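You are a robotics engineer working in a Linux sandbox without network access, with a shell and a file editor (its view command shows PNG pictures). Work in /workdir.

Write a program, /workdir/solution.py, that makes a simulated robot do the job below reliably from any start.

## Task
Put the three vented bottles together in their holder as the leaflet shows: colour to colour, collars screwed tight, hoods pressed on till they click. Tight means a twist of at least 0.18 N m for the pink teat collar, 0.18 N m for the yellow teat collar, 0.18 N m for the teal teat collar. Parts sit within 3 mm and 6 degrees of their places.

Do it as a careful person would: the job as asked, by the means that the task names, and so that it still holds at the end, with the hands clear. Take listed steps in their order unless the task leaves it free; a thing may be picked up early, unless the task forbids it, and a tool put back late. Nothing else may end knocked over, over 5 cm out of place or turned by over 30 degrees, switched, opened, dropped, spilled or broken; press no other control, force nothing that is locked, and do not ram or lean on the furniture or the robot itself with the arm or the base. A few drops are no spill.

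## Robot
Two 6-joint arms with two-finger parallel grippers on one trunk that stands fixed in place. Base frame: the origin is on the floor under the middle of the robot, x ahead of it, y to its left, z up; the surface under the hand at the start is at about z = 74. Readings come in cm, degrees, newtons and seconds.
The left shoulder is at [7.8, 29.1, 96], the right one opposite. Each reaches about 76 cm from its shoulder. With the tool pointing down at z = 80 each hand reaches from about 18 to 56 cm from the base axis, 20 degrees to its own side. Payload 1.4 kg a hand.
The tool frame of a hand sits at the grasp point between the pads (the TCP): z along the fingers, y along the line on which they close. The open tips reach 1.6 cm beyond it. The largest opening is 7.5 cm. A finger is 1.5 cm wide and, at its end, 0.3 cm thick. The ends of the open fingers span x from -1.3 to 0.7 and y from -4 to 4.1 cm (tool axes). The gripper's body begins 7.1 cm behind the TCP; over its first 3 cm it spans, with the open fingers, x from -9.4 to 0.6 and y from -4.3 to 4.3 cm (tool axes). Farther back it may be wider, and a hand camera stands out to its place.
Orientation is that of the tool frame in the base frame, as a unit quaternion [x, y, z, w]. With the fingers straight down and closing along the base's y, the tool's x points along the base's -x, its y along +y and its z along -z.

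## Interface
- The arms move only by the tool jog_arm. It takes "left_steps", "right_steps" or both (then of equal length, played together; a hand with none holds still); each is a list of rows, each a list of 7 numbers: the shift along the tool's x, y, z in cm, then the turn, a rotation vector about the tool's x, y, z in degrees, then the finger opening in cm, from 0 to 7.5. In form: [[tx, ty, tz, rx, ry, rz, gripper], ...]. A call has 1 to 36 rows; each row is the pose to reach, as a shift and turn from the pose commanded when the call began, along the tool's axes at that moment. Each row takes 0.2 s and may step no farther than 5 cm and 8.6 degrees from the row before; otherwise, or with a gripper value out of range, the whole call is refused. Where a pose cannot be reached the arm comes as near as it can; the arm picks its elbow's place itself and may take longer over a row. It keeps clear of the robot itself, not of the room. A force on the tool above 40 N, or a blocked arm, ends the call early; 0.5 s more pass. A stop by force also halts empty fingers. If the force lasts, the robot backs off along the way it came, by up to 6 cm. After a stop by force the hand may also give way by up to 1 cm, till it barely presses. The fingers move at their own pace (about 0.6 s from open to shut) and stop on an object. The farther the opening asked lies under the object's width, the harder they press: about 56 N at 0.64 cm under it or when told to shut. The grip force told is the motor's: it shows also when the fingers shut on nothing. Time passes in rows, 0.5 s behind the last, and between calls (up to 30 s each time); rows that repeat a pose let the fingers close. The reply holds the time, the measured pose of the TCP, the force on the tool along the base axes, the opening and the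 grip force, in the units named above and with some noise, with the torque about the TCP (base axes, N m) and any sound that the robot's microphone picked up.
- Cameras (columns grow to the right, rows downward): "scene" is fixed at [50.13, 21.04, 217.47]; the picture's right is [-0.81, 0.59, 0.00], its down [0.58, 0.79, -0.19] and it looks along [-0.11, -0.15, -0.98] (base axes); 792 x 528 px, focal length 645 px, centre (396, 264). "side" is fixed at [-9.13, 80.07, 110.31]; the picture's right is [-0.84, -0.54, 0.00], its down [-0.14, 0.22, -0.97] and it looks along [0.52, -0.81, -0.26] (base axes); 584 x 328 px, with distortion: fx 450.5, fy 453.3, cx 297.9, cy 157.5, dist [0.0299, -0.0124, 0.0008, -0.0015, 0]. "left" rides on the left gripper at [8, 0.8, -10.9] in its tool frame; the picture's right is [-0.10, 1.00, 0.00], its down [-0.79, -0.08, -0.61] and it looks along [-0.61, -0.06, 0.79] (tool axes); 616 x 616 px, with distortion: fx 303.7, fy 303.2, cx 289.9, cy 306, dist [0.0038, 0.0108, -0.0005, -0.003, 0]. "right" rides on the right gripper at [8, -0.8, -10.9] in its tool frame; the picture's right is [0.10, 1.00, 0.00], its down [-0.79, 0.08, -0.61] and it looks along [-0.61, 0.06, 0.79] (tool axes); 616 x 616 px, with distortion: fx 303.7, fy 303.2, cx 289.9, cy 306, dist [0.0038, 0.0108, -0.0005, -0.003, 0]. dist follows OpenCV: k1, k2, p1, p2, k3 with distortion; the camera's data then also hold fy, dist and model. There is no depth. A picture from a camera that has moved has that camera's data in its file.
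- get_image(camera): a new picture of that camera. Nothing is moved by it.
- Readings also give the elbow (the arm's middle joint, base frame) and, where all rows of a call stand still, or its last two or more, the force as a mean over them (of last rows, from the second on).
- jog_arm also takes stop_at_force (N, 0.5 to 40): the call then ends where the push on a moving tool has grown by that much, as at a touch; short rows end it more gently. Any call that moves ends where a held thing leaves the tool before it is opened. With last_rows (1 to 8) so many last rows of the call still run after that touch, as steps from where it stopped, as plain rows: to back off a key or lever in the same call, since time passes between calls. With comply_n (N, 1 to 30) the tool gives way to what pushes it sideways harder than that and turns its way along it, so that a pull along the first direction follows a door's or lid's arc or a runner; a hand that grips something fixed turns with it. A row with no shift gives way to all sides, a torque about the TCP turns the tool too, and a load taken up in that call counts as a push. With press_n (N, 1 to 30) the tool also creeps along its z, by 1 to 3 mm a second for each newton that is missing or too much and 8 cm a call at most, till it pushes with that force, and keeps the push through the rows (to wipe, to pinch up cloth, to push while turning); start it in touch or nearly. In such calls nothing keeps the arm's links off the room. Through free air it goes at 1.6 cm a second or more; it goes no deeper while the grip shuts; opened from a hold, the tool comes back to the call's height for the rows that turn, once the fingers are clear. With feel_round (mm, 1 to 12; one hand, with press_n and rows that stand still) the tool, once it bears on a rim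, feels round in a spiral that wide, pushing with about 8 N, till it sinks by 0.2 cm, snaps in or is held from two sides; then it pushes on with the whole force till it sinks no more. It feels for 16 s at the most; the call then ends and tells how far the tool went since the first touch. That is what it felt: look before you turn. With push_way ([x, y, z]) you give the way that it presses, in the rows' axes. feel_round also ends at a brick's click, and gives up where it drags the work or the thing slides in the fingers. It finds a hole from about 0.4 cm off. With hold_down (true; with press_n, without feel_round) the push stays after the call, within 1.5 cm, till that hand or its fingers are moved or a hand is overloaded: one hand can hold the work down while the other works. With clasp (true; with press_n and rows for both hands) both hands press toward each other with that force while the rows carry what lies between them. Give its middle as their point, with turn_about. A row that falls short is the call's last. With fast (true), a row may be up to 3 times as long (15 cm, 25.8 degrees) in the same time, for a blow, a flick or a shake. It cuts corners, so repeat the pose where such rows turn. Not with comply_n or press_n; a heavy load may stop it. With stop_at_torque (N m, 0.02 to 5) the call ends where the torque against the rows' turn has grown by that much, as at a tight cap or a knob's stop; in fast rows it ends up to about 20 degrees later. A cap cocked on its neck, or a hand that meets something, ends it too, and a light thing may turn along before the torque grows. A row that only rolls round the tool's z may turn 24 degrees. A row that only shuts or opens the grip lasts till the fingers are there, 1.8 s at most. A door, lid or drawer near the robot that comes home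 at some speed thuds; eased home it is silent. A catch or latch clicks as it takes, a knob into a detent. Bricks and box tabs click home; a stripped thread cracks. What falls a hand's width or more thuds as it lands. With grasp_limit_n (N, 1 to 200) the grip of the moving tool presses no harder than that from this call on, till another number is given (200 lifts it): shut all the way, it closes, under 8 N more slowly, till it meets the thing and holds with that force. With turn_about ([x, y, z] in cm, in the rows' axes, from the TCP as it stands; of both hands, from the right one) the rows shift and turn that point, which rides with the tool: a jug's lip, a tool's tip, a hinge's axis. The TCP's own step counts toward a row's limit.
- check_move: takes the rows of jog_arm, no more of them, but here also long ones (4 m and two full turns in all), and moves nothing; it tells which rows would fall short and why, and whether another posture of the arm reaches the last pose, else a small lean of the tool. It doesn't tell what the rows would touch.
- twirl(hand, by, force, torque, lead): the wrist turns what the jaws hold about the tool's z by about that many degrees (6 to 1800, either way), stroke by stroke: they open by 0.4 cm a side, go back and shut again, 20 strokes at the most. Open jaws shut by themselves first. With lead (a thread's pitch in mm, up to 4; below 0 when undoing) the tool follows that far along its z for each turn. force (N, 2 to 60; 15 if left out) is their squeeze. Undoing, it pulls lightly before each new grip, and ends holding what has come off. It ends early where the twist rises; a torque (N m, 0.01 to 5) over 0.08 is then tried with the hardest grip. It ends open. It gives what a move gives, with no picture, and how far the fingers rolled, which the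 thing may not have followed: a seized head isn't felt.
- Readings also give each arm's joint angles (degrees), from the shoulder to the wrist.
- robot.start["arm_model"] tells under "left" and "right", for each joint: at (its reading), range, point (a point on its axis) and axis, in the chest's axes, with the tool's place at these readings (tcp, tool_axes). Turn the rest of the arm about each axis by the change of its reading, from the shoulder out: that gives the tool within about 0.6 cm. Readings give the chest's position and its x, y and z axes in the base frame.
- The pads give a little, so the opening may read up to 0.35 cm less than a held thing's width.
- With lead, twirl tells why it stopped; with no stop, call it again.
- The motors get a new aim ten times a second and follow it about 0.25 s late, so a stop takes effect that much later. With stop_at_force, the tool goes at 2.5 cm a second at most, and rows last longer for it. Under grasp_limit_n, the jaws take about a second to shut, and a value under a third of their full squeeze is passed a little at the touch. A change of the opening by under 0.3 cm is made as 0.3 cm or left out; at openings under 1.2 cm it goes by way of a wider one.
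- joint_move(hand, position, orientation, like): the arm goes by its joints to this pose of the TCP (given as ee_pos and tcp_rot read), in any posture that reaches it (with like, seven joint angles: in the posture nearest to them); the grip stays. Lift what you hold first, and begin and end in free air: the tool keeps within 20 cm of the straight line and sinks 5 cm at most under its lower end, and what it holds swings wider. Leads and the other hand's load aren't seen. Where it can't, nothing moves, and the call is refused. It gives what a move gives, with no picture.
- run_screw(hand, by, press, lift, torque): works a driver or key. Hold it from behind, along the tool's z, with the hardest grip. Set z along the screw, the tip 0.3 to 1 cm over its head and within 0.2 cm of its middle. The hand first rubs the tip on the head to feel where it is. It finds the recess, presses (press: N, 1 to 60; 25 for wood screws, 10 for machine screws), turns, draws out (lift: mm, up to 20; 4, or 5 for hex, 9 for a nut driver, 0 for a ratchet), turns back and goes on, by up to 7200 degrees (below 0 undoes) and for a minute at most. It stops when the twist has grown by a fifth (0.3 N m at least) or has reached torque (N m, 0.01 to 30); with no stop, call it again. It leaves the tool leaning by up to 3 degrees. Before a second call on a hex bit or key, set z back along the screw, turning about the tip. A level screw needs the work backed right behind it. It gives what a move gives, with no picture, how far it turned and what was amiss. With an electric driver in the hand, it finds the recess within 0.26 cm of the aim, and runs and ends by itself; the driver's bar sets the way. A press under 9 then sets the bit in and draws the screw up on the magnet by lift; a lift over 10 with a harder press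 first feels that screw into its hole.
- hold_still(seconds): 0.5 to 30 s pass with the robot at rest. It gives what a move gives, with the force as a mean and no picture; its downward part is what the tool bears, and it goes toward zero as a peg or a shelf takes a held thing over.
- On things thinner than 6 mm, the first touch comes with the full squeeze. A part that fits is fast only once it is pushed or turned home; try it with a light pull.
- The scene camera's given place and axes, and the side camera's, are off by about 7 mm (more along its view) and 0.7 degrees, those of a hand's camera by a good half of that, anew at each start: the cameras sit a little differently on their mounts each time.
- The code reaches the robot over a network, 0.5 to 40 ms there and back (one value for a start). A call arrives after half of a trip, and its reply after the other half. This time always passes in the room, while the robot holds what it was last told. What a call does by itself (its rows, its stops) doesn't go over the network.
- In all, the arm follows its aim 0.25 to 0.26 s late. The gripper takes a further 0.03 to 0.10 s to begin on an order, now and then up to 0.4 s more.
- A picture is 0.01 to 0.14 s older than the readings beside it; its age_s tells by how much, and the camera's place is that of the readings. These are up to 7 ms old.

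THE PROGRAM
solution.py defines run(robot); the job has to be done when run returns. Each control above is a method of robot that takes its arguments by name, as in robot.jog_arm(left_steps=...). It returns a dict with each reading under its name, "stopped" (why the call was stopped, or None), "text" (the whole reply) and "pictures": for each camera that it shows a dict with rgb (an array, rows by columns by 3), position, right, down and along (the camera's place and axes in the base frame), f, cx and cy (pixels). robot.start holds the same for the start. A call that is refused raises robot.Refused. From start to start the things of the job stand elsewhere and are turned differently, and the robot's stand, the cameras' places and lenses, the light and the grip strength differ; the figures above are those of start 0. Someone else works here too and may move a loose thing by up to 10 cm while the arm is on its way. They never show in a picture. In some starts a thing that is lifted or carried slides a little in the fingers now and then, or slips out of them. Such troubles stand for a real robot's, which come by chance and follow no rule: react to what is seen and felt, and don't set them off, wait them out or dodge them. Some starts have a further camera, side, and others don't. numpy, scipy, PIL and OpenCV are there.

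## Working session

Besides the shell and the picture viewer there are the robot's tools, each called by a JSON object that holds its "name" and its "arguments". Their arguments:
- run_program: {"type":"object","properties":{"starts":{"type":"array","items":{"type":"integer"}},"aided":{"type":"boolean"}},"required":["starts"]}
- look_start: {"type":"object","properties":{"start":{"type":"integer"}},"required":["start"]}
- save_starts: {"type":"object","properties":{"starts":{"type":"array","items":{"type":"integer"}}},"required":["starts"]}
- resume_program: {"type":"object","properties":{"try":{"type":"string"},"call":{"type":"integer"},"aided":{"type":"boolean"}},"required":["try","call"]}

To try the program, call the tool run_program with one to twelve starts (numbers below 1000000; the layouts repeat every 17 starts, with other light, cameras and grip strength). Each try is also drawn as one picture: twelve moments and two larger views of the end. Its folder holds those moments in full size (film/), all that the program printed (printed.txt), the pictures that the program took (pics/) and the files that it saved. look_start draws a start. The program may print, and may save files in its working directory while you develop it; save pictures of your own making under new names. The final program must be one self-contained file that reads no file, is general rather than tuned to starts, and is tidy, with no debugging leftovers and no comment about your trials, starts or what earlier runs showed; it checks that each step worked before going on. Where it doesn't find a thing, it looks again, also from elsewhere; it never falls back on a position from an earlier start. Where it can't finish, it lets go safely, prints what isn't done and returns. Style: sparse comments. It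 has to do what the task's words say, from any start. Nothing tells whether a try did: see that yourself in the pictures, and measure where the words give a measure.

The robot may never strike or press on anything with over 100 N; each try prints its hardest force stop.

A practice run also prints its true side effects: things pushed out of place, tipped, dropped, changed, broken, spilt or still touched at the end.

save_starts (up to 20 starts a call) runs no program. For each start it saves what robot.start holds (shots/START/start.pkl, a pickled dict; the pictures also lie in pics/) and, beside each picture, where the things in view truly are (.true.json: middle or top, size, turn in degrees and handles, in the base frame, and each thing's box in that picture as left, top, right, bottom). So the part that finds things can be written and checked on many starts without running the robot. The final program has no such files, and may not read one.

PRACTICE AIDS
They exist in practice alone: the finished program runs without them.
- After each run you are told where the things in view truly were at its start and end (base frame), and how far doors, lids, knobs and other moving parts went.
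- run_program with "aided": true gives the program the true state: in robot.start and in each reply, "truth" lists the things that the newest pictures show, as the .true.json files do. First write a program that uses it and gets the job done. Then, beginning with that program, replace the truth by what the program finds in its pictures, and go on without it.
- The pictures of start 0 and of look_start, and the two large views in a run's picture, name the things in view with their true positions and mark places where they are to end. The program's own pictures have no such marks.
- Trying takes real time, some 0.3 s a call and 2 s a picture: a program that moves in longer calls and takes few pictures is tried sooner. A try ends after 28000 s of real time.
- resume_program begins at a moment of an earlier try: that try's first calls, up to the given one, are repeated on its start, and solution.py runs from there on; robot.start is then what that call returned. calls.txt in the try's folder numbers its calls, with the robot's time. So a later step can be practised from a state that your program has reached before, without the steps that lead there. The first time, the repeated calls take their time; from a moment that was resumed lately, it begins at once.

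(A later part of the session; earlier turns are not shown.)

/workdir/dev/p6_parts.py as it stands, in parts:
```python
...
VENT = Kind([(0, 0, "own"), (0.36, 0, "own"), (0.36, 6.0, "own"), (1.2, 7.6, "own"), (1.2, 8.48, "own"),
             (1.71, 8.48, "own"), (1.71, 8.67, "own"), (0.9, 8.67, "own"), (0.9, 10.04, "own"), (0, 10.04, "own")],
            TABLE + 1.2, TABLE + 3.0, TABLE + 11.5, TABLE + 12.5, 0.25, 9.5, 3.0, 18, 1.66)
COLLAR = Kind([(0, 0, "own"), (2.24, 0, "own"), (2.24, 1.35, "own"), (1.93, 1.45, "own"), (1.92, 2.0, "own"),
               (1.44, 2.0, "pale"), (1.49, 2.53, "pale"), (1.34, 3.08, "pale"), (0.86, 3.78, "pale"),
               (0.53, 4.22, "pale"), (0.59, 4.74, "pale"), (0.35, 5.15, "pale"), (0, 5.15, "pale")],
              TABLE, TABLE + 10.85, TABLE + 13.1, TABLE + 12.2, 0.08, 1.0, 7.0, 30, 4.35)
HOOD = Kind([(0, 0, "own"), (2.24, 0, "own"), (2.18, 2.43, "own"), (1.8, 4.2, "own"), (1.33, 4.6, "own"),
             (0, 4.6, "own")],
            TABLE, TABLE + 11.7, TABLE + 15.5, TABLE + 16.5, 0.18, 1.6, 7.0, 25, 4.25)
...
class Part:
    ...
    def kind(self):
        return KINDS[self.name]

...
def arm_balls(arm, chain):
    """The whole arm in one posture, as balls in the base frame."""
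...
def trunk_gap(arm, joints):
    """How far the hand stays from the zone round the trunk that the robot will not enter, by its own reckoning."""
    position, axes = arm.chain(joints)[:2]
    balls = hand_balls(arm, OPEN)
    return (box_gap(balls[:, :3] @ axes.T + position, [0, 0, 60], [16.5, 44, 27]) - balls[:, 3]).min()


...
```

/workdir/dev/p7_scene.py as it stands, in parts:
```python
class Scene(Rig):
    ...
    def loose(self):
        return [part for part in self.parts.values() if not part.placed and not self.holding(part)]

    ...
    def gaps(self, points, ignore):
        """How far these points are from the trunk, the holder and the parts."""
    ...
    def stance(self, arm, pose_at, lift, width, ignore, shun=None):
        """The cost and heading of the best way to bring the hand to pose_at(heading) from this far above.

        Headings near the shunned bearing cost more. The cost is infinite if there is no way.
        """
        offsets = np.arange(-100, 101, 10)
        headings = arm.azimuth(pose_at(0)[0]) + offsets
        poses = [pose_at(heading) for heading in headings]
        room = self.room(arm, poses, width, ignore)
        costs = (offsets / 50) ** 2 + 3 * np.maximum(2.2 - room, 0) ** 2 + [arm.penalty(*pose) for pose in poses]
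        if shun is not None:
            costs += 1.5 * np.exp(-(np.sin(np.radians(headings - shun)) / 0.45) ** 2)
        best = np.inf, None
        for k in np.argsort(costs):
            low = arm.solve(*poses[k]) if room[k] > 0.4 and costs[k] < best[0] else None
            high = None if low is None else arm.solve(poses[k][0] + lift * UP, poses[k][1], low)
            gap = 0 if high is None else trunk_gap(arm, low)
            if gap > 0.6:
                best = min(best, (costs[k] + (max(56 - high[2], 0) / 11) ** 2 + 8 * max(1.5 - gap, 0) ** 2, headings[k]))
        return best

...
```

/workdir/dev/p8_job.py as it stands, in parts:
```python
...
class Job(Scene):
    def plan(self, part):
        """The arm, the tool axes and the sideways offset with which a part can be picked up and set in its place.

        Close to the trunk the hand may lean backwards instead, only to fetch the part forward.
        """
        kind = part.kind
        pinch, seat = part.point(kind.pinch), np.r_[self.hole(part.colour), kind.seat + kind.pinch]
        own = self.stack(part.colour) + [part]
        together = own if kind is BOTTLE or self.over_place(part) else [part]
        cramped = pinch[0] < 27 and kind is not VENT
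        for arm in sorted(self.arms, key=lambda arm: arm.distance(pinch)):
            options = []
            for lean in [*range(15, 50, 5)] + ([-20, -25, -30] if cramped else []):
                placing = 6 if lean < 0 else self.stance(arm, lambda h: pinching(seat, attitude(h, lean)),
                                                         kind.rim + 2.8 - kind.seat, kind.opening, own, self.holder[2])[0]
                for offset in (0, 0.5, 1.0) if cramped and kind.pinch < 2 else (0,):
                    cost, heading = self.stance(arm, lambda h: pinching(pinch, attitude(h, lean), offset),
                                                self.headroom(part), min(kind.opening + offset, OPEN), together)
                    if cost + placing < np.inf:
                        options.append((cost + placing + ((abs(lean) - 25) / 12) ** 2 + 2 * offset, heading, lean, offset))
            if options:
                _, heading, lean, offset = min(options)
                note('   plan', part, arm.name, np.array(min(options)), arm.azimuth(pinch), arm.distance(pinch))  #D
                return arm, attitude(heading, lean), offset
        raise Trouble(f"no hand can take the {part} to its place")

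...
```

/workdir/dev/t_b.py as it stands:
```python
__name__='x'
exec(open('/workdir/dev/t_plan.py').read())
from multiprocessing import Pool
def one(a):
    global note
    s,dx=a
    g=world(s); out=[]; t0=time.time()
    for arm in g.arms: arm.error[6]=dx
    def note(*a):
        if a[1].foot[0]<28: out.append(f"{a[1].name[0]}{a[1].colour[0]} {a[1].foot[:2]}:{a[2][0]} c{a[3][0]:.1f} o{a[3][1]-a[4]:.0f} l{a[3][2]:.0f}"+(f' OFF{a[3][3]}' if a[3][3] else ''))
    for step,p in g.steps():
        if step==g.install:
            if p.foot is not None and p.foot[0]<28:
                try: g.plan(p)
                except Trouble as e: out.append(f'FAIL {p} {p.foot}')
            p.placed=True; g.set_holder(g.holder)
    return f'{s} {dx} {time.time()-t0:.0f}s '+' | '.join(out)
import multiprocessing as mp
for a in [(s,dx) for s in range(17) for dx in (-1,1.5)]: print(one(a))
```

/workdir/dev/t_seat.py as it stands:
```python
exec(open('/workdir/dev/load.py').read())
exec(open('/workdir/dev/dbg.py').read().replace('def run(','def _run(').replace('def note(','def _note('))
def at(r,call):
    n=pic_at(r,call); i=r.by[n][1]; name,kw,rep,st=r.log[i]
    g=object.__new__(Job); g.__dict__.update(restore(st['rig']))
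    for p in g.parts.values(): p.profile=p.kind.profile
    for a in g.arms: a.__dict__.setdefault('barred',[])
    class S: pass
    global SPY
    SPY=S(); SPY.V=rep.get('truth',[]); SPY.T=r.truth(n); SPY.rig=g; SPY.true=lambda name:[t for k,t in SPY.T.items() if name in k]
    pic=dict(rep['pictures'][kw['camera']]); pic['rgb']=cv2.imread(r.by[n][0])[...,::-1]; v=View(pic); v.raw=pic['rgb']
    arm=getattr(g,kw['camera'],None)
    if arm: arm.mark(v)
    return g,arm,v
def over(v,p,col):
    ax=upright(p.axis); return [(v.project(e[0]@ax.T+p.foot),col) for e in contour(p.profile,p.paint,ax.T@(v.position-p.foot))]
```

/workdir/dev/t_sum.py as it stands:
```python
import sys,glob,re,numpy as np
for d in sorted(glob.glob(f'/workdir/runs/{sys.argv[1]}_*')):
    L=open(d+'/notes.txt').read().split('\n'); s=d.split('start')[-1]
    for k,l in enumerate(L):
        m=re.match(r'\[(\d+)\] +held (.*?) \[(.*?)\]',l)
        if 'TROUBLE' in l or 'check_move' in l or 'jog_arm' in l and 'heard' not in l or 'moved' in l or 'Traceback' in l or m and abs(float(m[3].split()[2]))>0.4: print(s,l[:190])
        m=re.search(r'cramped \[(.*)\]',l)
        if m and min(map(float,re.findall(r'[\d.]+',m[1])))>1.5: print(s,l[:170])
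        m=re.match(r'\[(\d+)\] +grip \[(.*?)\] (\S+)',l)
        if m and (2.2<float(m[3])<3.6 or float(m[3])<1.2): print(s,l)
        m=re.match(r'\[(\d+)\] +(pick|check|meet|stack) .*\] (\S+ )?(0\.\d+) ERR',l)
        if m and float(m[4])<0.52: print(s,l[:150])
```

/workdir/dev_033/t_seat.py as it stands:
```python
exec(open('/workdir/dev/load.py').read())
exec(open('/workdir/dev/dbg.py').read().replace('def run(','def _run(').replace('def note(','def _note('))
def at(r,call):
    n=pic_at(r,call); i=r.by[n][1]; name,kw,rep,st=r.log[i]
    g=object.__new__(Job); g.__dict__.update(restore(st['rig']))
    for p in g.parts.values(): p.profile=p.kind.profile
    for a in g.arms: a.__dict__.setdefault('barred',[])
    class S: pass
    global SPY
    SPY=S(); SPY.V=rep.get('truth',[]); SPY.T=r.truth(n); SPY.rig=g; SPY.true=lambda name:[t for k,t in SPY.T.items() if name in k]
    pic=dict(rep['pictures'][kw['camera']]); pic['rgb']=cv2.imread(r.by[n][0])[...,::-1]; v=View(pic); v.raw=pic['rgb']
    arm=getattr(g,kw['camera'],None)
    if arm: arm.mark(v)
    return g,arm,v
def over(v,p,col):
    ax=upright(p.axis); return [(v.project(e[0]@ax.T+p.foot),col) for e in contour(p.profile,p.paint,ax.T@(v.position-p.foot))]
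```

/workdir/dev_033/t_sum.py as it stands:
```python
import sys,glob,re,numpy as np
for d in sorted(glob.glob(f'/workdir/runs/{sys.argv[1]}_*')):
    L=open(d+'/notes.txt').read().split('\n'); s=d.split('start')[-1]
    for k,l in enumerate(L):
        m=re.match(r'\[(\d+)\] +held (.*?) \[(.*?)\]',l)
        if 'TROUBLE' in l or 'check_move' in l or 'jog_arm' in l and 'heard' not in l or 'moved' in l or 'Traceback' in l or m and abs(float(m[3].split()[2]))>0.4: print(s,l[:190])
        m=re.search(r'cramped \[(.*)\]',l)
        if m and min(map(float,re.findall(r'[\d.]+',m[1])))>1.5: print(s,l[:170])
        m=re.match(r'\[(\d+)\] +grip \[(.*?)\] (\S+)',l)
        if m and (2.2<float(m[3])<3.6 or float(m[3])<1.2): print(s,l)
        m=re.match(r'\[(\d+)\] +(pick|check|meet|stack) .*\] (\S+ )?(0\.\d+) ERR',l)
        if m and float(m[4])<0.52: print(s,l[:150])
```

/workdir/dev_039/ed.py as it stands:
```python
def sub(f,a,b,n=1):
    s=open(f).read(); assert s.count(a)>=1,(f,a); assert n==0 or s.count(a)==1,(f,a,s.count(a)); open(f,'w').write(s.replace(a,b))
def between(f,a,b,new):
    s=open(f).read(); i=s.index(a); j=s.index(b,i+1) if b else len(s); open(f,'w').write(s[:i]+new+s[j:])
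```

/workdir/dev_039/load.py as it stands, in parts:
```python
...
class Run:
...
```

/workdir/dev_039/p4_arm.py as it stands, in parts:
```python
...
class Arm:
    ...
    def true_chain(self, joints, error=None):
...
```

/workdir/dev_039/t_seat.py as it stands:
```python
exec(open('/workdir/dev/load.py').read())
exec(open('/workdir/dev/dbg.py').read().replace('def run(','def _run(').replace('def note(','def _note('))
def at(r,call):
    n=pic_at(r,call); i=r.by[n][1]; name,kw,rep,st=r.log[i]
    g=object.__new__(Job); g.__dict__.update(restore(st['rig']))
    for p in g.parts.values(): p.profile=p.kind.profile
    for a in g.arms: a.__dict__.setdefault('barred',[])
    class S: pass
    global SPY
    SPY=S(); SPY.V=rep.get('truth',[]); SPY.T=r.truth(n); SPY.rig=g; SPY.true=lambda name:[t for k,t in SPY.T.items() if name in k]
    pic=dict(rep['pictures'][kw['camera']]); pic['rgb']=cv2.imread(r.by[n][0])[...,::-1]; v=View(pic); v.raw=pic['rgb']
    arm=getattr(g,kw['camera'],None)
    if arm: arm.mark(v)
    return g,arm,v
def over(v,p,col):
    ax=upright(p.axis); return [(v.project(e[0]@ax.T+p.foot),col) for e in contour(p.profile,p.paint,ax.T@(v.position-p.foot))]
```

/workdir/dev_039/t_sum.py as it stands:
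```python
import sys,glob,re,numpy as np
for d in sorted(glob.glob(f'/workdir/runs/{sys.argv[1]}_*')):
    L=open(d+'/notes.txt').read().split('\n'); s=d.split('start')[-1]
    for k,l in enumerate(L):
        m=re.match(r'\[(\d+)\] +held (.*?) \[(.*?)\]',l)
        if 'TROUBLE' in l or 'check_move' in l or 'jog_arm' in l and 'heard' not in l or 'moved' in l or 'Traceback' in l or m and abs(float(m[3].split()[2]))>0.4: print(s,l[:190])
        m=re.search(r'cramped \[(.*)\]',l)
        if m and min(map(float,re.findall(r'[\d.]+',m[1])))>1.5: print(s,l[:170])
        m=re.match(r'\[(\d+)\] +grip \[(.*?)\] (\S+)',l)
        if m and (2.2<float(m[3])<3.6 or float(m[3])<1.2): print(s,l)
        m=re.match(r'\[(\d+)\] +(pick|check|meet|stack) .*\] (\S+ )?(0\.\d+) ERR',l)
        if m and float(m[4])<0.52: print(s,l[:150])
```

```bash
cd /workdir/dev; python3 t_sum.py 043 | grep -v "bottle \[\|does not stay" | cut -c1-170 | head -40; cat > t_a.py <<'E'
exec(open('/workdir/dev/t_seat.py').read())
for run,pic,calls in (('043_start128',344,(345,346,347,471,472)),('043_start118',314,(315,316,317)),('043_start96',331,(333,)),('043_start122',593,(595,))):
    r=Run(run); g,arm,v=at(r,pic)
    for c in calls:
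        l=r.log[c-1]; 
        for key in ('joints','aim'):
            j=l[3]['right'][key]; ch=arm.true_chain(j); b=arm_balls(arm,ch); n=len(b)-24
            gp=g.gaps(b[:,:3],g.loose())-b[:,3]
            k=gp[n+8:].argmin()+n+8; h=gp[:n].argmin()
            print(run,c,key,j,'hand',gp[h].round(1),b[h],'link',gp[k].round(1),b[k],'pts',ch[2][2:5].round(0).tolist())
E
python3 t_a.py
```

```text
106 [142] jog_arm stopped in row 5 (left hand): the held thing left the tool; the commanded pose is now the measured one
106 [142] TROUBLE the left hand stopped short: stopped in row 5 (left hand): the held thing left the tool; the commanded pose is now the measured one
106 [440]       moved teal collar [4.19 3.16 0.09] 0.91 ERR [ 0.06 -0.29  0.07] tilt 0
106 [443]       moved teal collar [1.76 1.41 0.01] 0.88 ERR [0.2  0.04 0.08] tilt 0
109 [335]       way right [27.09  2.69 94.73] cramped [(5.0), (6.9), (10.2), (14.8), (19.2), (20.7), (1.9)]
109 [348]       way right [ 28. -40. 101.] cramped [(8.4), (11.0), (14.9), (19.8), (23.3), (26.6), (2.5)]
109 [375]    pick yellow collar [0. 0. 0.] 0.0 ERR [ 0.82  5.64 -0.02] tilt 0
109 [457]       way right [27.15  2.92 94.69] cramped [(4.1), (5.7), (8.7), (13.2), (17.5), (19.0), (1.8)]
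109 [470]       way right [ 28. -40. 101.] cramped [(10.1), (12.9), (17.0), (20.5), (26.1), (30.0), (3.3)]
116 [427]       moved teal collar [ 6.39 -0.3   0.03] 0.75 ERR [-2.68  0.02  0.01] tilt 0
116 [430]       moved teal collar [ 2.75  0.09 -0.15] 0.79 ERR [ 0.07  0.13 -0.15] tilt 0
118 [144] jog_arm stopped in row 2 (left hand): the held thing left the tool; the commanded pose is now the measured one
118 [316] jog_arm the right forearm leant on something, up to 9 N
118 [317] jog_arm the right forearm leant on something, up to 8 N
118 [317]    grip [1.25 1.19 0.47] 0.0
118 [318] jog_arm right hand out of reach, approached as far as the arm can: row 1 (row 1: the arm can't take that pose from this posture; short by 0.0 cm and 5.0 degrees
118 [319] jog_arm the right forearm leant on something, up to 6 N
118 [319] TROUBLE the yellow collar was not gripped
118 [422]    pick yellow collar [-0.57 -0.06 -0.16] 0.06 ERR [ 0.94  0.01 -0.36] tilt 0
120 [515]       way right [ 28. -40. 101.] cramped [(8.3), (12.0), (17.1), (24.0), (27.9), (31.4), (2.4)]
120 [610]       way right [ 28. -40. 101.] cramped [(7.2), (11.5), (17.0), (23.9), (28.8), (33.1), (2.1)]
124 [803]    meet [0.36 1.31 0.89] [-0.02 -0.07  1.  ] 0.5 ERR [0.24 0.76 0.91] tilt 0
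125 [645]       moved pink collar [-6.37  1.82  0.35] 0.84 ERR [ 0.44 -0.48  0.33] tilt 0
128 [346] jog_arm the right forearm leant on something, up to 13 N
128 [347] jog_arm the right forearm leant on something, up to 14 N
128 [347]    grip [3.11 2.54 0.96] 0.0
128 [348] jog_arm the right forearm leant on something, up to 14 N
128 [349] jog_arm the right forearm leant on something, up to 13 N
128 [349] TROUBLE the yellow collar was not gripped
78 [319]       way right [ 28. -40. 101.] cramped [(4.3), (7.6), (12.0), (17.7), (21.6), (25.1), (1.9)]
043_start128 345 joints [38.12 39.99 98.04 67.75 87.29  3.3 ] hand 4.0 [33.92 -7.02 85.99  1.5 ] link 2.5 [37.15 -4.65 93.65  4.5 ] pts [[20.0, -17.0, 116.0], [37.0, -5.0, 102.0], [37.0, -5.0, 94.0]]
043_start128 345 aim [38.12 38.85 98.57 67.2  86.99  4.08] hand 4.0 [33.97 -6.97 86.47  1.5 ] link 3.0 [37.08 -4.7  94.22  4.5 ] pts [[20.0, -18.0, 117.0], [37.0, -5.0, 103.0], [37.0, -5.0, 94.0]]
043_start128 346 joints [38.47 40.43 98.35 66.23 87.32  3.89] hand 3.8 [33.95 -6.77 85.54  1.5 ] link 2.1 [37.07 -4.42 93.25  4.5 ] pts [[20.0, -17.0, 116.0], [37.0, -5.0, 102.0], [37.0, -4.0, 93.0]]
043_start128 346 aim [38.73 41.22 98.89 65.54 86.91  4.41] hand 4.1 [33.64 -6.79 84.86  1.5 ] link 1.5 [36.83 -4.39 92.53  4.5 ] pts [[20.0, -17.0, 116.0], [36.0, -5.0, 101.0], [37.0, -4.0, 93.0]]
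043_start128 347 joints [38.79 44.52 98.1  53.68 87.31  4.2 ] hand 1.0 [36.06 -4.92 82.59  1.5 ] link -0.7 [38.21 -3.27 90.81  4.5 ] pts [[21.0, -16.0, 115.0], [37.0, -4.0, 99.0], [38.0, -3.0, 91.0]]
043_start128 347 aim [38.98 48.81 99.91 56.89 86.86  4.52] hand 1.9 [35.13 -9.31 79.52  1.5 ] link -2.1 [36.74 -4.34 87.2   4.5 ] pts [[22.0, -15.0, 114.0], [36.0, -5.0, 96.0], [37.0, -4.0, 87.0]]
043_start128 471 joints [ 48.06  38.51  99.24  66.93  96.32 -14.8 ] hand 4.1 [33.29 -5.75 84.39  1.3 ] link 5.3 [32.22  0.24 94.09  4.5 ] pts [[18.0, -15.0, 117.0], [32.0, -0.0, 102.0], [32.0, 0.0, 94.0]]
043_start128 471 aim [ 48.15  38.95  99.57  66.05  96.61 -15.03] hand 4.1 [33.3  -5.72 84.    1.3 ] link 5.1 [32.17  0.25 93.69  4.5 ] pts [[18.0, -15.0, 117.0], [32.0, -0.0, 102.0], [32.0, 0.0, 94.0]]
043_start128 472 joints [ 47.77  39.35 100.27  64.23  96.32 -15.31] hand 4.0 [33.47 -5.79 83.43  1.3 ] link 4.7 [32.34  0.05 93.19  4.5 ] pts [[18.0, -15.0, 117.0], [32.0, -0.0, 102.0], [32.0, 0.0, 93.0]]
043_start128 472 aim [ 47.66  40.2  100.71  64.    96.71 -15.65] hand 4.2 [33.31 -6.14 82.79  1.3 ] link 4.3 [32.27 -0.16 92.47  4.5 ] pts [[18.0, -15.0, 116.0], [32.0, -0.0, 101.0], [32.0, -0.0, 92.0]]
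043_start118 315 joints [ 38.98  29.67 111.11  54.75  87.52  11.5 ] hand 2.4 [34.74 -9.75 87.11  1.5 ] link 3.7 [37.24 -7.7  95.14  4.5 ] pts [[20.0, -21.0, 119.0], [36.0, -8.0, 103.0], [37.0, -8.0, 95.0]]
043_start118 315 aim [ 38.88  30.57 111.51  54.48  87.1   12.06] hand 2.5 [34.53 -9.96 86.49  1.5 ] link 3.1 [37.17 -7.84 94.47  4.5 ] pts [[21.0, -21.0, 119.0], [36.0, -9.0, 103.0], [37.0, -8.0, 94.0]]
043_start118 316 joints [ 39.16  31.68 111.91  52.54  87.53  11.79] hand 2.3 [34.57 -9.79 85.7   1.5 ] link 2.3 [37.12 -7.66 93.7   4.5 ] pts [[21.0, -20.0, 118.0], [36.0, -8.0, 102.0], [37.0, -8.0, 94.0]]
043_start118 316 aim [ 39.24  32.2  112.06  52.37  87.04  12.26] hand 2.4 [34.4  -9.81 85.37  1.5 ] link 2.0 [37.04 -7.66 93.33  4.5 ] pts [[21.0, -20.0, 118.0], [36.0, -8.0, 102.0], [37.0, -8.0, 93.0]]
043_start118 317 joints [ 39.23  37.6  112.81  41.7   87.48  12.  ] hand 1.0 [35.56 -8.97 81.87  1.5 ] link -1.4 [37.67 -7.19 90.07  4.5 ] pts [[23.0, -19.0, 117.0], [36.0, -8.0, 98.0], [38.0, -7.0, 90.0]]
043_start118 317 aim [ 39.33  40.51 113.71  42.36  87.02  12.3 ] hand 1.3 [ 35.69 -12.51  80.04   1.5 ] link -2.6 [36.95 -7.69 88.02  4.5 ] pts [[24.0, -18.0, 116.0], [36.0, -8.0, 96.0], [37.0, -8.0, 88.0]]
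043_start96 333 joints [ 27.07  29.21 114.99  49.08  81.02  30.3 ] hand 3.5 [ 35.62 -12.04  83.95   1.3 ] link 7.0 [ 38.94 -14.96  94.17   4.5 ] pts [[21.0, -24.0, 119.0], [38.0, -16.0, 102.0], [39.0, -15.0, 94.0]]
043_start96 333 aim [ 26.82  29.84 115.17  48.74  80.92  29.91] hand 3.6 [ 35.55 -12.18  83.56   1.3 ] link 6.8 [ 38.97 -15.12  93.75   4.5 ] pts [[21.0, -24.0, 119.0], [38.0, -16.0, 102.0], [39.0, -15.0, 94.0]]
043_start122 595 joints [ 21.92  34.89 110.5   59.91  79.79  20.3 ] hand 4.7 [ 36.03 -12.95  83.05   1.3 ] link 7.6 [ 40.85 -16.22  92.78   4.5 ] pts [[23.0, -23.0, 118.0], [40.0, -16.0, 101.0], [41.0, -16.0, 93.0]]
043_start122 595 aim [ 21.92  35.51 110.71  59.26  79.76  20.17] hand 4.8 [ 35.96 -12.97  82.64   1.3 ] link 7.4 [ 40.82 -16.23  92.35   4.5 ] pts [[23.0, -23.0, 118.0], [40.0, -16.0, 101.0], [41.0, -16.0, 92.0]]
```

```bash
cd /workdir/dev; grep -l "leant" ../runs/*/notes.txt; cat > t_e.py <<'E'
exec(open('ed.py').read())
sub('p7_scene.py','''            gap = 0 if high is None else trunk_gap(arm, low)
''','''            gap = 0 if high is None else min(trunk_gap(arm, low), self.gaps(arm.true_chain(low)[2][4], ignore) - 7)
''')
f='p8_job.py'
sub(f,'cramped = pinch[0] < 27 and kind is not VENT','cramped = pinch[0] < 27 and kind in (COLLAR, HOOD)')
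sub(f,'if cramped and kind.pinch < 2 else (0,)','if cramped else (0,)')
E
python3 t_e.py; python3 t_b.py | grep -v "s $" | sed 's/b[tyhp] [^|]*| //g'; python3 t_plan.py | cut -c1-260
```

```text
../runs/043_start118/notes.txt
../runs/043_start128/notes.txt
0 -1 1s cp [ 22.6 -25.9]:r c7.4 o70 l35 OFF0.5
0 1.5 1s cp [ 22.6 -25.9]:r c18.3 o40 l-20
1 -1 0s ct [ 25.9 -23. ]:r c1.0 o40 l30
1 1.5 0s ct [ 25.9 -23. ]:r c2.0 o60 l25
2 -1 0s cy [ 25.4 -10.2]:r c0.7 o21 l30
2 1.5 1s cy [ 25.4 -10.2]:r c2.2 o41 l30 OFF0.5
3 -1 0s ct [ 24.6 -17.5]:r c0.7 o31 l30
3 1.5 1s ct [ 24.6 -17.5]:r c3.9 o51 l25 OFF1.0
5 -1 1s cp [ 25.1 -35.2]:r c2.6 o-60 l35 | ct [ 26.7 -21.7]:r c0.7 o30 l25
5 1.5 1s cp [ 25.1 -35.2]:r c5.2 o-60 l30 OFF1.0 | ct [ 26.7 -21.7]:r c1.3 o40 l25
6 -1 0s by [23.8 22.7]:l c1.3 o-50 l25
6 1.5 1s by [23.8 22.7]:r c4.8 o61 l40
7 -1 1s cy [ 23.8 -14.3]:r c1.0 o31 l30
7 1.5 1s cy [ 23.8 -14.3]:r c8.0 o29 l-25
9 -1 1s cp [ 24.5 -27.8]:r c6.2 o-80 l35 | cy [ 25.  -13.4]:r c0.5 o21 l30 | ct [ 22.5 -21.1]:r c3.7 o61 l30 OFF0.5
9 1.5 1s cp [ 24.5 -27.8]:r c12.5 o-20 l-20 | cy [ 25.  -13.4]:r c2.9 o51 l30 OFF0.5 | ct [ 22.5 -21.1]:r c6.0 o-1 l-25
10 -1 0s cp [ 25.2 -28.8]:r c1.7 o60 l30 | cy [ 27.6 -13.9]:r c0.5 o11 l25
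10 1.5 1s cp [ 25.2 -28.8]:r c3.9 o80 l25 OFF0.5 | cy [ 27.6 -13.9]:r c0.8 o31 l30
11 -1 0s cy [ 26.4 -15.1]:r c0.5 o21 l25 | ct [ 22.6 -22.8]:r c3.6 o51 l25 OFF1.0
11 1.5 1s cy [ 26.4 -15.1]:r c0.7 o31 l25 | ct [ 22.6 -22.8]:r c6.0 o-1 l-25
13 -1 0s cy [ 27.9 -16.4]:r c0.5 o21 l25
13 1.5 0s cy [ 27.9 -16.4]:r c0.7 o31 l25
14 -1 1s cp [ 26.7 -35.1]:r c2.5 o70 l30 | ct [ 24.  -22.8]:r c1.3 o50 l25
14 1.5 1s cp [ 26.7 -35.1]:r c3.1 o80 l30 | ct [ 24.  -22.8]:r c6.0 o-0 l-25
15 -1 0s bt [25.5 27.8]:l c2.0 o-60 l30
15 1.5 0s bt [25.5 27.8]:l c3.6 o-80 l25
16 -1 0s cy [ 24.3 -14.1]:r c0.7 o31 l30
16 1.5 1s cy [ 24.3 -14.1]:r c5.0 o51 l30 OFF1.0
0 | 2s | bt:l c1.0 o50 l25 | by:l c1.7 o-40 l30 | bp:l c1.4 o-0 l30 | vt:l c0.7 o20 l25 | vy:l c0.6 o20 l25 | vp:l c0.0 o0 l25 | cp:r c14.4 o-90 l-30 | cy:r c0.5 o0 l25 | ct:r c0.5 o20 l25 | hp:r c3.6 o30 l35 | hy:r c0.5 o-0 l25 | ht:r c0.4 o0 l25
1 | 2s | bt:l c1.1 o50 l25 | by:l c0.9 o-30 l30 | bp:l c1.4 o0 l20 | vt:l c1.3 o-30 l35 | vy:l c0.5 o-10 l25 | vp:l c0.0 o-0 l25 | cp:r c0.9 o-0 l35 | cy:r c0.3 o-10 l25 | ct:r c1.1 o40 l25 | hp:r c2.8 o0 l35 | hy:r c0.4 o0 l25 | ht:r c0.3 o0 l25
2 | 3s | bt:l c0.5 o30 l25 | by:l c1.0 o-41 l25 | bp:l c0.4 o0 l30 | vt:l c0.8 o-30 l30 | vy:l c0.6 o-20 l30 | vp:l c0.1 o0 l25 | cp:r c1.0 o-20 l35 | cy:r c0.7 o21 l30 | ct:r c0.7 o0 l25 | hp:r c4.5 o40 l35 | hy:r c1.1 o-0 l30 | ht:r c0.5 o0 l30
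3 | 1s | bt:l c0.6 o30 l20 | by:l c3.8 o-71 l35 | bp:l c0.7 o0 l25 | vt:l c0.8 o-20 l25 | vy:l c0.5 o-10 l25 | vp:l c0.0 o-0 l25 | cp:r c0.9 o40 l25 | cy:r c0.3 o0 l25 | ct:r c1.0 o41 l25 | hp:r c0.7 o0 l30 | hy:r c0.3 o-0 l25 | ht:r c0.2 o0 l25
4 | 3s | bt:l c0.9 o31 l30 | by:l c0.5 o-20 l25 | bp:l c0.4 o-0 l30 | vt:l c2.3 o20 l40 | vy:l c0.7 o20 l30 | vp:l c0.2 o0 l25 | cp:r c0.5 o-30 l25 | cy:r c1.0 o11 l30 | ct:r c1.3 o0 l30 | hp:r c2.0 o0 l35 | hy:r c2.2 o-0 l30 | ht:r c1.0 o0 l30
5 | 2s | bt:l c1.1 o50 l25 | by:l c1.4 o-40 l25 | bp:l c0.8 o0 l30 | vt:l c0.5 o-10 l25 | vy:l c0.5 o-20 l30 | vp:l c0.0 o-0 l25 | cp:r c2.6 o-60 l35 | cy:r c0.4 o10 l25 | ct:r c1.0 o40 l25 | hp:r c3.7 o70 l35 | hy:r c0.5 o0 l25 | ht:r c0.3 o0 l30
6 | 2s | bt:l c1.7 o50 l20 | by:l c2.7 o-70 l25 | bp:l c0.4 o-0 l25 | vt:l c1.6 o-40 l30 | vy:l c1.0 o-30 l25 | vp:l c0.2 o0 l25 | cp:r c0.8 o30 l25 | cy:r c2.0 o40 l25 | ct:r c1.0 o0 l30 | hp:r c2.3 o0 l35 | hy:r c1.7 o-0 l25 | ht:r c0.9 o0 l25
7 | 2s | bt:l c1.7 o60 l25 | by:l c0.5 o-20 l25 | bp:l c0.4 o0 l30 | vt:l c1.2 o-30 l30 | vy:l c0.7 o-20 l25 | vp:l c0.1 o0 l25 | cp:r c0.3 o0 l30 | cy:r c2.4 o41 l25 OFF0.5 | ct:r c0.8 o0 l30 | hp:r c3.1 o-20 l35 | hy:r c1.4 o-0 l30 | ht:r c0.6 o0 l30
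8 | 2s | bt:l c0.3 o-20 l25 | by:l c0.4 o-0 l25 | bp:l c0.5 o-0 l25 | vt:l c1.3 o30 l30 | vy:l c0.5 o10 l25 | vp:l c0.1 o0 l25 | cp:r c0.5 o-30 l25 | cy:r c0.4 o11 l30 | ct:r c0.7 o20 l30 | hp:r c1.2 o-20 l25 | hy:r c0.5 o0 l25 | ht:r c0.3 o0 l25
9 | 2s | bt:l c0.7 o-30 l20 | by:l c1.0 o-40 l25 | bp:l c0.4 o0 l30 | vt:l c0.6 o20 l25 | vy:l c0.6 o20 l30 | vp:l c0.1 o0 l25 | cp:r c7.8 o70 l25 | cy:r c0.7 o31 l30 | ct:r c6.0 o-1 l-25 | hp:r c1.0 o-10 l30 | hy:r c0.7 o20 l25 | ht:r c0.3 o0 l25
10 | 2s | bt:l c0.5 o20 l20 | by:l c0.4 o-0 l25 | bp:l c0.5 o-0 l25 | vt:l c0.9 o30 l30 | vy:l c0.7 o20 l25 | vp:l c0.0 o0 l25 | cp:r c1.9 o60 l25 | cy:r c0.6 o21 l30 | ct:r c0.5 o0 l25 | hp:r c1.3 o-20 l30 | hy:r c0.6 o-0 l25 | ht:r c0.3 o0 l30
11 | 2s | bt:l c0.3 o20 l25 | by:l c0.5 o-0 l30 | bp:l c0.7 o0 l30 | vt:l c0.6 o-20 l25 | vy:l c0.5 o-20 l25 | vp:l c0.0 o-0 l25 | cp:r c0.4 o0 l25 | cy:r c0.7 o21 l25 | ct:r c6.0 o-1 l-25 | hp:r c0.7 o0 l30 | hy:r c0.4 o-0 l25 | ht:r c0.3 o0 l30
12 | 3s | bt:l c1.0 o-50 l25 | by:l c1.3 o-30 l25 | bp:l c1.2 o0 l30 | vt:l c0.9 o30 l30 | vy:l c0.6 o20 l25 | vp:l c0.2 o0 l30 | cp:r c2.0 o-50 l35 | cy:r c1.3 o-50 l25 | ct:r c0.3 o0 l25 | hp:r c1.8 o0 l35 | hy:r c0.5 o-0 l25 | ht:r c0.3 o0 l25
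13 | 3s | bt:l c1.5 o60 l25 | by:l c0.9 o-10 l30 | bp:l c1.2 o0 l30 | vt:l c0.7 o-20 l30 | vy:l c1.0 o-20 l35 | vp:l c0.8 o-0 l35 | cp:r c2.1 o-50 l35 | cy:r c0.5 o21 l25 | ct:r c1.4 o-50 l30 | hp:r c2.2 o0 l35 | hy:r c0.4 o-0 l25 | ht:r c0.2 o0 l25
14 | 2s | bt:l c1.3 o-50 l20 | by:l c0.7 o-0 l30 | bp:l c1.0 o0 l30 | vt:l c0.3 o20 l25 | vy:l c0.3 o10 l30 | vp:l c0.6 o0 l30 | cp:r c2.5 o70 l30 | cy:r c0.5 o-20 l25 | ct:r c2.6 o50 l25 OFF0.5 | hp:r c0.9 o0 l30 | hy:r c0.4 o-0 l25 | ht:r c0.3 o0 l25
15 | 2s | bt:l c2.0 o-60 l30 | by:l c0.4 o-0 l25 | bp:l c0.4 o-10 l25 | vt:l c2.4 o30 l35 | vy:l c1.0 o30 l30 | vp:l c0.3 o0 l25 | cp:r c0.2 o-20 l25 | cy:r c2.0 o50 l25 | ct:r c1.2 o10 l30 | hp:r c1.0 o0 l25 | hy:r c1.2 o-0 l25 | ht:r c0.9 o0 l30
16 | 1s | bt:l c0.1 o0 l25 | by:l c0.6 o-20 l30 | bp:l c0.5 o-0 l30 | vt:l c0.9 o30 l30 | vy:l c0.6 o20 l25 | vp:l c0.0 o0 l25 | cp:r c0.1 o-0 l25 | cy:r c1.2 o41 l25 | ct:r c0.4 o0 l30 | hp:r c0.5 o0 l25 | hy:r c0.7 o-30 l25 | ht:r c0.2 o0 l25
```

```bash
cd /workdir/dev; ls; cat final.sh mk.sh; wc -l p[0-9]_*.py; ls /workdir/runs | tail -20
```

```text
dbg.py
ed.py
final.sh
load.py
main.py
mk.sh
mont.py
mount.pkl
old
p1_geom.py
p2_view.py
p3_holder.py
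p4_arm.py
p5_rig.py
p6_parts.py
p7_scene.py
p8_job.py
pfit.py
rings.pkl
rings2.pkl
t_a.py
t_b.py
t_det.py
t_e.py
t_end.py
t_guard.py
t_held.py
t_pairs.py
t_pf.py
t_plan.py
t_rings.py
t_rings2.py
t_seat.py
t_show.py
t_sum.py
x_a.py
x_back.py
x_guard.py
x_lift.py
x_scout.py
x_slip.py
x_trunk.py
#!/bin/sh
cd /workdir/dev; cat p[0-9]_*.py | grep -v '  #D$' > ../solution.py; python3 -m py_compile ../solution.py; wc -l ../solution.py; grep -n "note(\|mark('\|inspect(\|#D" ../solution.py; date
#!/bin/sh
# mk.sh exp.py [run mark]
cd /workdir/dev; cat p[0-9]_*.py dbg.py $1 > ../solution.py
if [ -n "$2" ]; then python3 - "$2" "$3" >> ../solution.py <<'EOP'
import sys,glob,pickle,zlib,base64
d=glob.glob(f'/workdir/runs/{sys.argv[1]}*')[0]; n,s=pickle.load(open(d+'/log.pkl','rb'))['marks'][sys.argv[2]]
print(f"\nSTATE={base64.b64encode(zlib.compress(s)).decode()!r}\nFIRST={n}"); print('resume',d,'call',n,file=sys.stderr)
EOP
fi
python3 -m py_compile ../solution.py; date
   58 p1_geom.py
  141 p2_view.py
   89 p3_holder.py
  212 p4_arm.py
  175 p5_rig.py
  296 p6_parts.py
  374 p7_scene.py
  448 p8_job.py
 1793 total
039_start107
039_start108
039_start111
039_start96
039_start99
040_start106
041_start106
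042_start78
043_start106
043_start109
043_start116
043_start118
043_start119
043_start120
043_start122
043_start124
043_start125
043_start128
043_start78
043_start96
```

```bash
cd /workdir/dev; cat p1_geom.py p2_view.py p3_holder.py
```

```text
"""Assembles three vented baby bottles in their holder: bottles, vent tubes, collars, hoods."""
import copy
import itertools
from typing import NamedTuple

import cv2
import numpy as np
from scipy.ndimage import gaussian_filter1d
from scipy.optimize import least_squares
from scipy.spatial.transform import Rotation

TABLE = 74.0
COLOURS = ("pink", "yellow", "teal")
UP = np.array([0.0, 0.0, 1.0])
OPEN = 7.5


class Trouble(Exception):
    """A step did not work out."""


def rot(vector):
    return cv2.Rodrigues(np.radians(np.asarray(vector, float)))[0]


def rotvec(matrix):
    return Rotation.from_matrix(matrix).as_rotvec(degrees=True)


def unit(vector):
    return vector / np.linalg.norm(vector, axis=-1, keepdims=True)


def wrap(angle):
    return (angle + 180.0) % 360.0 - 180.0


def bearing(vector):
    return float(np.degrees(np.arctan2(vector[1], vector[0])))


def attitude(heading, lean):
    """Tool pointing down with level jaws, its tip leaning towards the heading."""
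    return rot([0, 0, heading]) @ rot([0, -lean, 0]) @ np.diag([-1.0, 1.0, -1.0])


def heading_of(axes):
    return bearing(axes[:, 1]) - 90.0


def upright(axis):
    """The smallest turn that takes the vertical to this axis."""
    return rot(unit(np.array([-axis[1], axis[0] + 1e-12, 0])) * tilt_of(axis))


def tilt_of(axis):
    return float(np.degrees(np.arccos(np.clip(axis[2], -1, 1))))


# ---------------------------------------------------------------- pictures

def ramp(value, low, high):
    return np.clip((value - low) / (high - low), 0, 1)


def colour_maps(hsv):
    """How surely each pixel shows each paint, from 0 to 1."""
    hue, sat, val = hsv[..., 0], hsv[..., 1], hsv[..., 2]
    red, lit = wrap(hue), ramp(val, 0.06, 0.12)
    yellowness = (np.minimum(red, 50) - 30) / 10 + (sat - 0.6) / 0.2
    return {
        "pink": ramp(red, -50, -40) * ramp(red, 14, 6) * ramp(sat, 0.16, 0.28) * lit,
        "yellow": ramp(yellowness, 1.0, 1.6) * ramp(red, 30, 34) * ramp(red, 70, 60) * lit,
        "teal": ramp(hue, 110, 140) * ramp(hue, 192, 186) * ramp(sat, 0.2, 0.35) * ramp(sat * val, 0.018, 0.04),
        "blue": ramp(hue, 184, 192) * ramp(hue, 235, 225) * ramp(sat, 0.2, 0.35) * lit,
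        "pale": ramp(sat, 0.45, 0.33) * ramp(val, 0.2, 0.3),
    }


class View:
    """One picture, with its colour maps and the pose of its camera."""

    def __init__(self, picture):
        self.rgb = cv2.GaussianBlur(picture["rgb"].astype(np.float32), (0, 0), 0.6)
        self.size = np.array(self.rgb.shape[1::-1])
        self.position = np.array(picture["position"], float)
        axes = np.array([picture["right"], picture["down"], picture["along"]], float).T
        self.axes = Rotation.from_matrix(axes).as_matrix()
        self.focal = np.array([picture["f"], picture.get("fy", picture["f"])], float)
        self.centre = np.array([picture["cx"], picture["cy"]], float)
        self.dist = np.array(picture.get("dist", [0] * 5), float)
        self.hidden = np.zeros(self.rgb.shape[:2], np.float32)
        self.hsv = cv2.cvtColor(cv2.GaussianBlur(self.rgb, (0, 0), 0.7) / 255, cv2.COLOR_RGB2HSV)
        self.maps = colour_maps(self.hsv)

    def vivid(self, gain):
        """The same picture with stronger colours, for what glare has washed out."""
        view = copy.copy(self)
        view.maps = self.maps if gain == 1 else colour_maps(self.hsv * np.float32([1, gain, 1]))
        return view

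    def project(self, points, position=None, axes=None):
        local = (points - (self.position if position is None else position)) @ (self.axes if axes is None else axes)
        depth = np.maximum(local[..., 2], 0.5)
        x, y = np.clip(local[..., 0] / depth, -3, 3), np.clip(local[..., 1] / depth, -3, 3)
        r, (k1, k2, p1, p2, k3) = x * x + y * y, self.dist
        gain = 1 + r * (k1 + r * (k2 + r * k3))
        bent = np.stack([x * gain + 2 * p1 * x * y + p2 * (r + 2 * x * x),
                         y * gain + p1 * (r + 2 * y * y) + 2 * p2 * x * y], -1)
        return bent * self.focal + self.centre

    def ground(self, pixel, height):
        """Where the ray through a pixel comes down to this height, or None."""
        ray = self.axes @ np.r_[(pixel - self.centre) / self.focal, 1]
        return self.position + ray * (height - self.position[2]) / ray[2] if unit(ray)[2] < -0.2 else None

    def sample(self, image, pixels):
        grid = pixels.reshape(-1, pixels.shape[-2], 2).astype(np.float32)
        values = cv2.remap(image, grid, None, cv2.INTER_LINEAR, borderMode=cv2.BORDER_REPLICATE)
        return values.reshape(pixels.shape[:-1] + image.shape[2:])

    def visible(self, pixels):
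        inside = ((pixels > 3) & (pixels < self.size - 4)).all(-1)
        return inside & (self.sample(self.hidden, pixels) < 0.01)

    def hide(self, shapes, margin):
        """Masks the convex hulls of these sets of pixels, with a margin."""
        mask = np.zeros_like(self.hidden)
        for pixels in shapes:
            cv2.fillConvexPoly(mask, cv2.convexHull(np.round(8 * pixels).astype(np.int32)), 1, shift=3)
        self.hidden = np.maximum(self.hidden, cv2.dilate(mask, np.ones((2 * margin + 1,) * 2)))

    def edges(self, pixels, normals, colour, reach):
        """Offset along each outward normal to where the colour ends, and the strength of that edge."""
        steps = np.arange(-reach - 2.5, reach + 2.51, 0.25)
        line = pixels[:, None] + steps[None, :, None] * normals[:, None]
        slope = np.linalg.norm(gaussian_filter1d(self.sample(self.rgb, line), 2.5, axis=1, order=1), axis=2) * 4
        score = slope[:, 10:-10]
        if colour:
            share = self.sample(self.maps[colour], line)
            score = score * np.clip(share[:, :-20] - share[:, 20:], 0, 1) ** 0.5
        steps = steps[10:-10]
        best = (score * np.exp(-0.5 * (steps / reach) ** 2)).argmax(1)
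        rows = np.arange(len(best))
        for _ in range(4):
            near = np.clip(best[:, None] + [0, -1, 1], 0, len(steps) - 1)
            best = near[rows, slope[rows[:, None], near + 10].argmax(1)]
        before, peak, after = (slope[rows, best + 10 + k] for k in (-1, 0, 1))
        fine = np.clip(0.5 * (before - after) / np.minimum(before - 2 * peak + after, -1e-6), -0.5, 0.5)
        strength = np.where((best > 0) & (best < len(steps) - 1), score[rows, best], 0)
        return steps[best] + 0.25 * fine, strength


def circle(radius, height, angles):
    return np.stack([radius * np.cos(angles), radius * np.sin(angles), np.full(len(angles), height)], -1)


def fit_outline(view, outline, place, start, spread, reaches):
    """Fits the pose parameters of a model to the edges in a picture.

    outline(x) lists (points, tangents, outward directions, colour) in the model's frame, and
    place(x, points) gives their pixels. Returns the parameters, their covariance, the share of
    the visible outline that lies on edges, and the share that is visible.
    """
    x, spread = np.array(start, float), np.array(spread, float)
    information, matched, shown = np.diag(spread ** -2), 0.0, 0.0
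    for reach in reaches:
        points, targets, normals, found, seen = [], [], [], [], []
        for where, tangent, outward, colour in outline(x):
            pixels = place(x, where)
            along = place(x, where + 0.01 * tangent) - pixels
            normal = unit(along[:, ::-1] * [1, -1] + 1e-12)
            normal *= np.where(((place(x, where + 0.01 * outward) - pixels) * normal).sum(1) < 0, -1, 1)[:, None]
            colour = None if colour == "pale" and reach < 3.5 else colour
            offset, strength = view.edges(pixels, normal, colour, reach)
            target = pixels + offset[:, None] * normal
            clear = view.visible(pixels) & view.visible(target)
            points.append(where)
            targets.append(target)
            normals.append(normal)
            seen.append(clear)
            found.append(clear & (strength > 3) & (colour is not None or reach < 5))
        points, targets, normals, found, seen = map(np.concatenate, (points, targets, normals, found, seen))
        if found.sum() < 10:
            return x, np.diag(spread ** 2), 0.0, seen.mean()
        points, targets, normals = points[found], targets[found], normals[found]

        def misfit(trial):
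            return ((place(trial, points) - targets) * normals).sum(1)

        slopes = np.stack([(misfit(x + 1e-3 * step) - misfit(x)) / 1e-3 for step in np.eye(len(x))], 1)
        for _ in range(6):
            miss = misfit(x)
            weight = 1 / (1 + (miss / max(0.5, reach / 4)) ** 2) / max(1.0, reach / 3) ** 2
            information = slopes.T @ (slopes * weight[:, None]) + np.diag(spread ** -2)
            x = x - np.linalg.solve(information, slopes.T @ (weight * miss) + (x - start) / spread ** 2)
        matched, shown = (np.abs(misfit(x)) < 1.2).sum() / seen.sum(), seen.mean()
    return x, np.linalg.inv(information), matched, shown


# ---------------------------------------------------------------- the holder

HOLDER_TOP = TABLE + 3.7
HOLE_AT = dict(zip(COLOURS, (-8.0, 0.0, 8.0)))
RING = (2.82, 3.43)
GAINS = (1, 1.4, 2)


def holder_outline():
    angles = np.radians(np.arange(0, 360, 6))
    radial, tangent = circle(1, 0, angles), circle(1, 0, angles + np.pi / 2)
    outline = [(circle(radius, 0, angles) + [at, 0, 0], tangent, side * radial, colour)
               for colour, at in HOLE_AT.items() for radius, side in zip(RING, (-1, 1))]
    for half, along, across, count in ((11.5, [1, 0, 0], [0, 4.0, 0], 30), (3.5, [0, 1, 0], [12.0, 0, 0], 12)):
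        run = np.linspace(-half, half, count)[:, None] * along
        for side in (-1, 1):
            out = np.tile(side * np.array(across), (count, 1))
            outline.append((run + out, np.tile(along, (count, 1)), out, None))
    return outline


HOLDER_OUTLINE = holder_outline()


def on_holder(holder, points):
    """Base coordinates of points given from the middle of the holder's top; holder is (x, y, yaw)."""
    return np.asarray(points, float) @ rot([0, 0, holder[2]]).T + [holder[0], holder[1], HOLDER_TOP]


def fit_holder(view, guess, reaches, needed):
    """Refines the holder's pose; the quality suffers if less than the needed share of it is in sight."""
    fits = []
    for gain in GAINS:
        holder, _, matched, shown = fit_outline(view.vivid(gain), lambda x: HOLDER_OUTLINE,
                                                lambda x, p: view.project(on_holder(x, p)), guess, [3, 3, 15], reaches)
        fits.append((holder, matched * min(1, shown / needed)))
        if matched > 0.7:
            break
    return max(fits, key=lambda fit: fit[1])


def guess_holder(view):
    """Looks for the three coloured rings in a row, anywhere on the table."""
    cell = 0.25
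    xs, ys = np.arange(15, 75, cell), np.arange(-40, 40, cell)
    grid = np.stack([*np.meshgrid(xs, ys, indexing="ij"), np.full((len(xs), len(ys)), HOLDER_TOP)], -1)
    pixels = view.project(grid)
    radius = np.hypot(*np.mgrid[-18:19, -18:19]) * cell
    ring, beside = np.abs(radius - 3.1) < 0.35, (np.abs(radius - 4.1) < 0.3) | (np.abs(radius - 2.0) < 0.3)
    kernel = (ring / ring.sum() - beside / beside.sum()).astype(np.float32)
    maps = [view.vivid(gain).maps for gain in GAINS]
    rings = {c: cv2.dilate(np.max([cv2.filter2D(view.sample(one[c], pixels), -1, kernel) for one in maps], 0), np.ones((3, 3)))
             for c in COLOURS}
    trials = []
    for yaw in range(-180, 180, 2):
        total = 0
        for colour, at in HOLE_AT.items():
            shift = np.round(-at / cell * rot([0, 0, yaw])[:2, 0]).astype(int)
            total = total + np.sqrt(np.maximum(np.roll(rings[colour], shift, (0, 1)), 0))
        i, j = np.unravel_index(total.argmax(), total.shape)
        trials.append((total[i, j], xs[i], ys[j], yaw))
    return np.array(max(trials)[1:])


def find_holder(view):
    holder, quality = fit_holder(view, guess_holder(view), (4, 3, 2), 0.4)
    return holder if quality > 0.45 else None


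def camera_from_holder(view, holder, slack):
    """The camera's true pose from the holder's outline; slack is how far off its aim may be, in degrees."""
    angles = np.radians(np.arange(0, 360, 12))
    rings = {c: on_holder(holder, circle(3.12, 0, angles) + [at, 0, 0]) for c, at in HOLE_AT.items()}
    soft = {c: cv2.GaussianBlur(view.maps[c], (0, 0), 1.5) - cv2.GaussianBlur(view.maps[c], (0, 0), 8) for c in COLOURS}
    aims = [[a, b, 0] for a in np.arange(-slack, slack + 0.1, 0.6) for b in np.arange(-slack, slack + 0.1, 0.6)]
    scores = [sum(view.sample(soft[c], view.project(rings[c], axes=view.axes @ rot(aim))).sum() for c in COLOURS)
              for aim in aims]
    aimed = view.axes @ rot(aims[int(np.argmax(scores))])
    middle = on_holder(holder, [0, 0, 0])

    def pose(x):
        return middle + rot(x[3:]) @ (view.position - middle) + x[:3], rot(x[3:]) @ aimed

    x, cover, matched, shown = fit_outline(view, lambda x: HOLDER_OUTLINE,
                                           lambda x, p: view.project(on_holder(holder, p), *pose(x)),
                                           np.zeros(6), [3, 3, 3, 8, 8, 8], (14, 10, 7, 4, 3, 2, 2))
    return (*pose(x), cover) if matched > 0.6 and shown > 0.55 else None
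```

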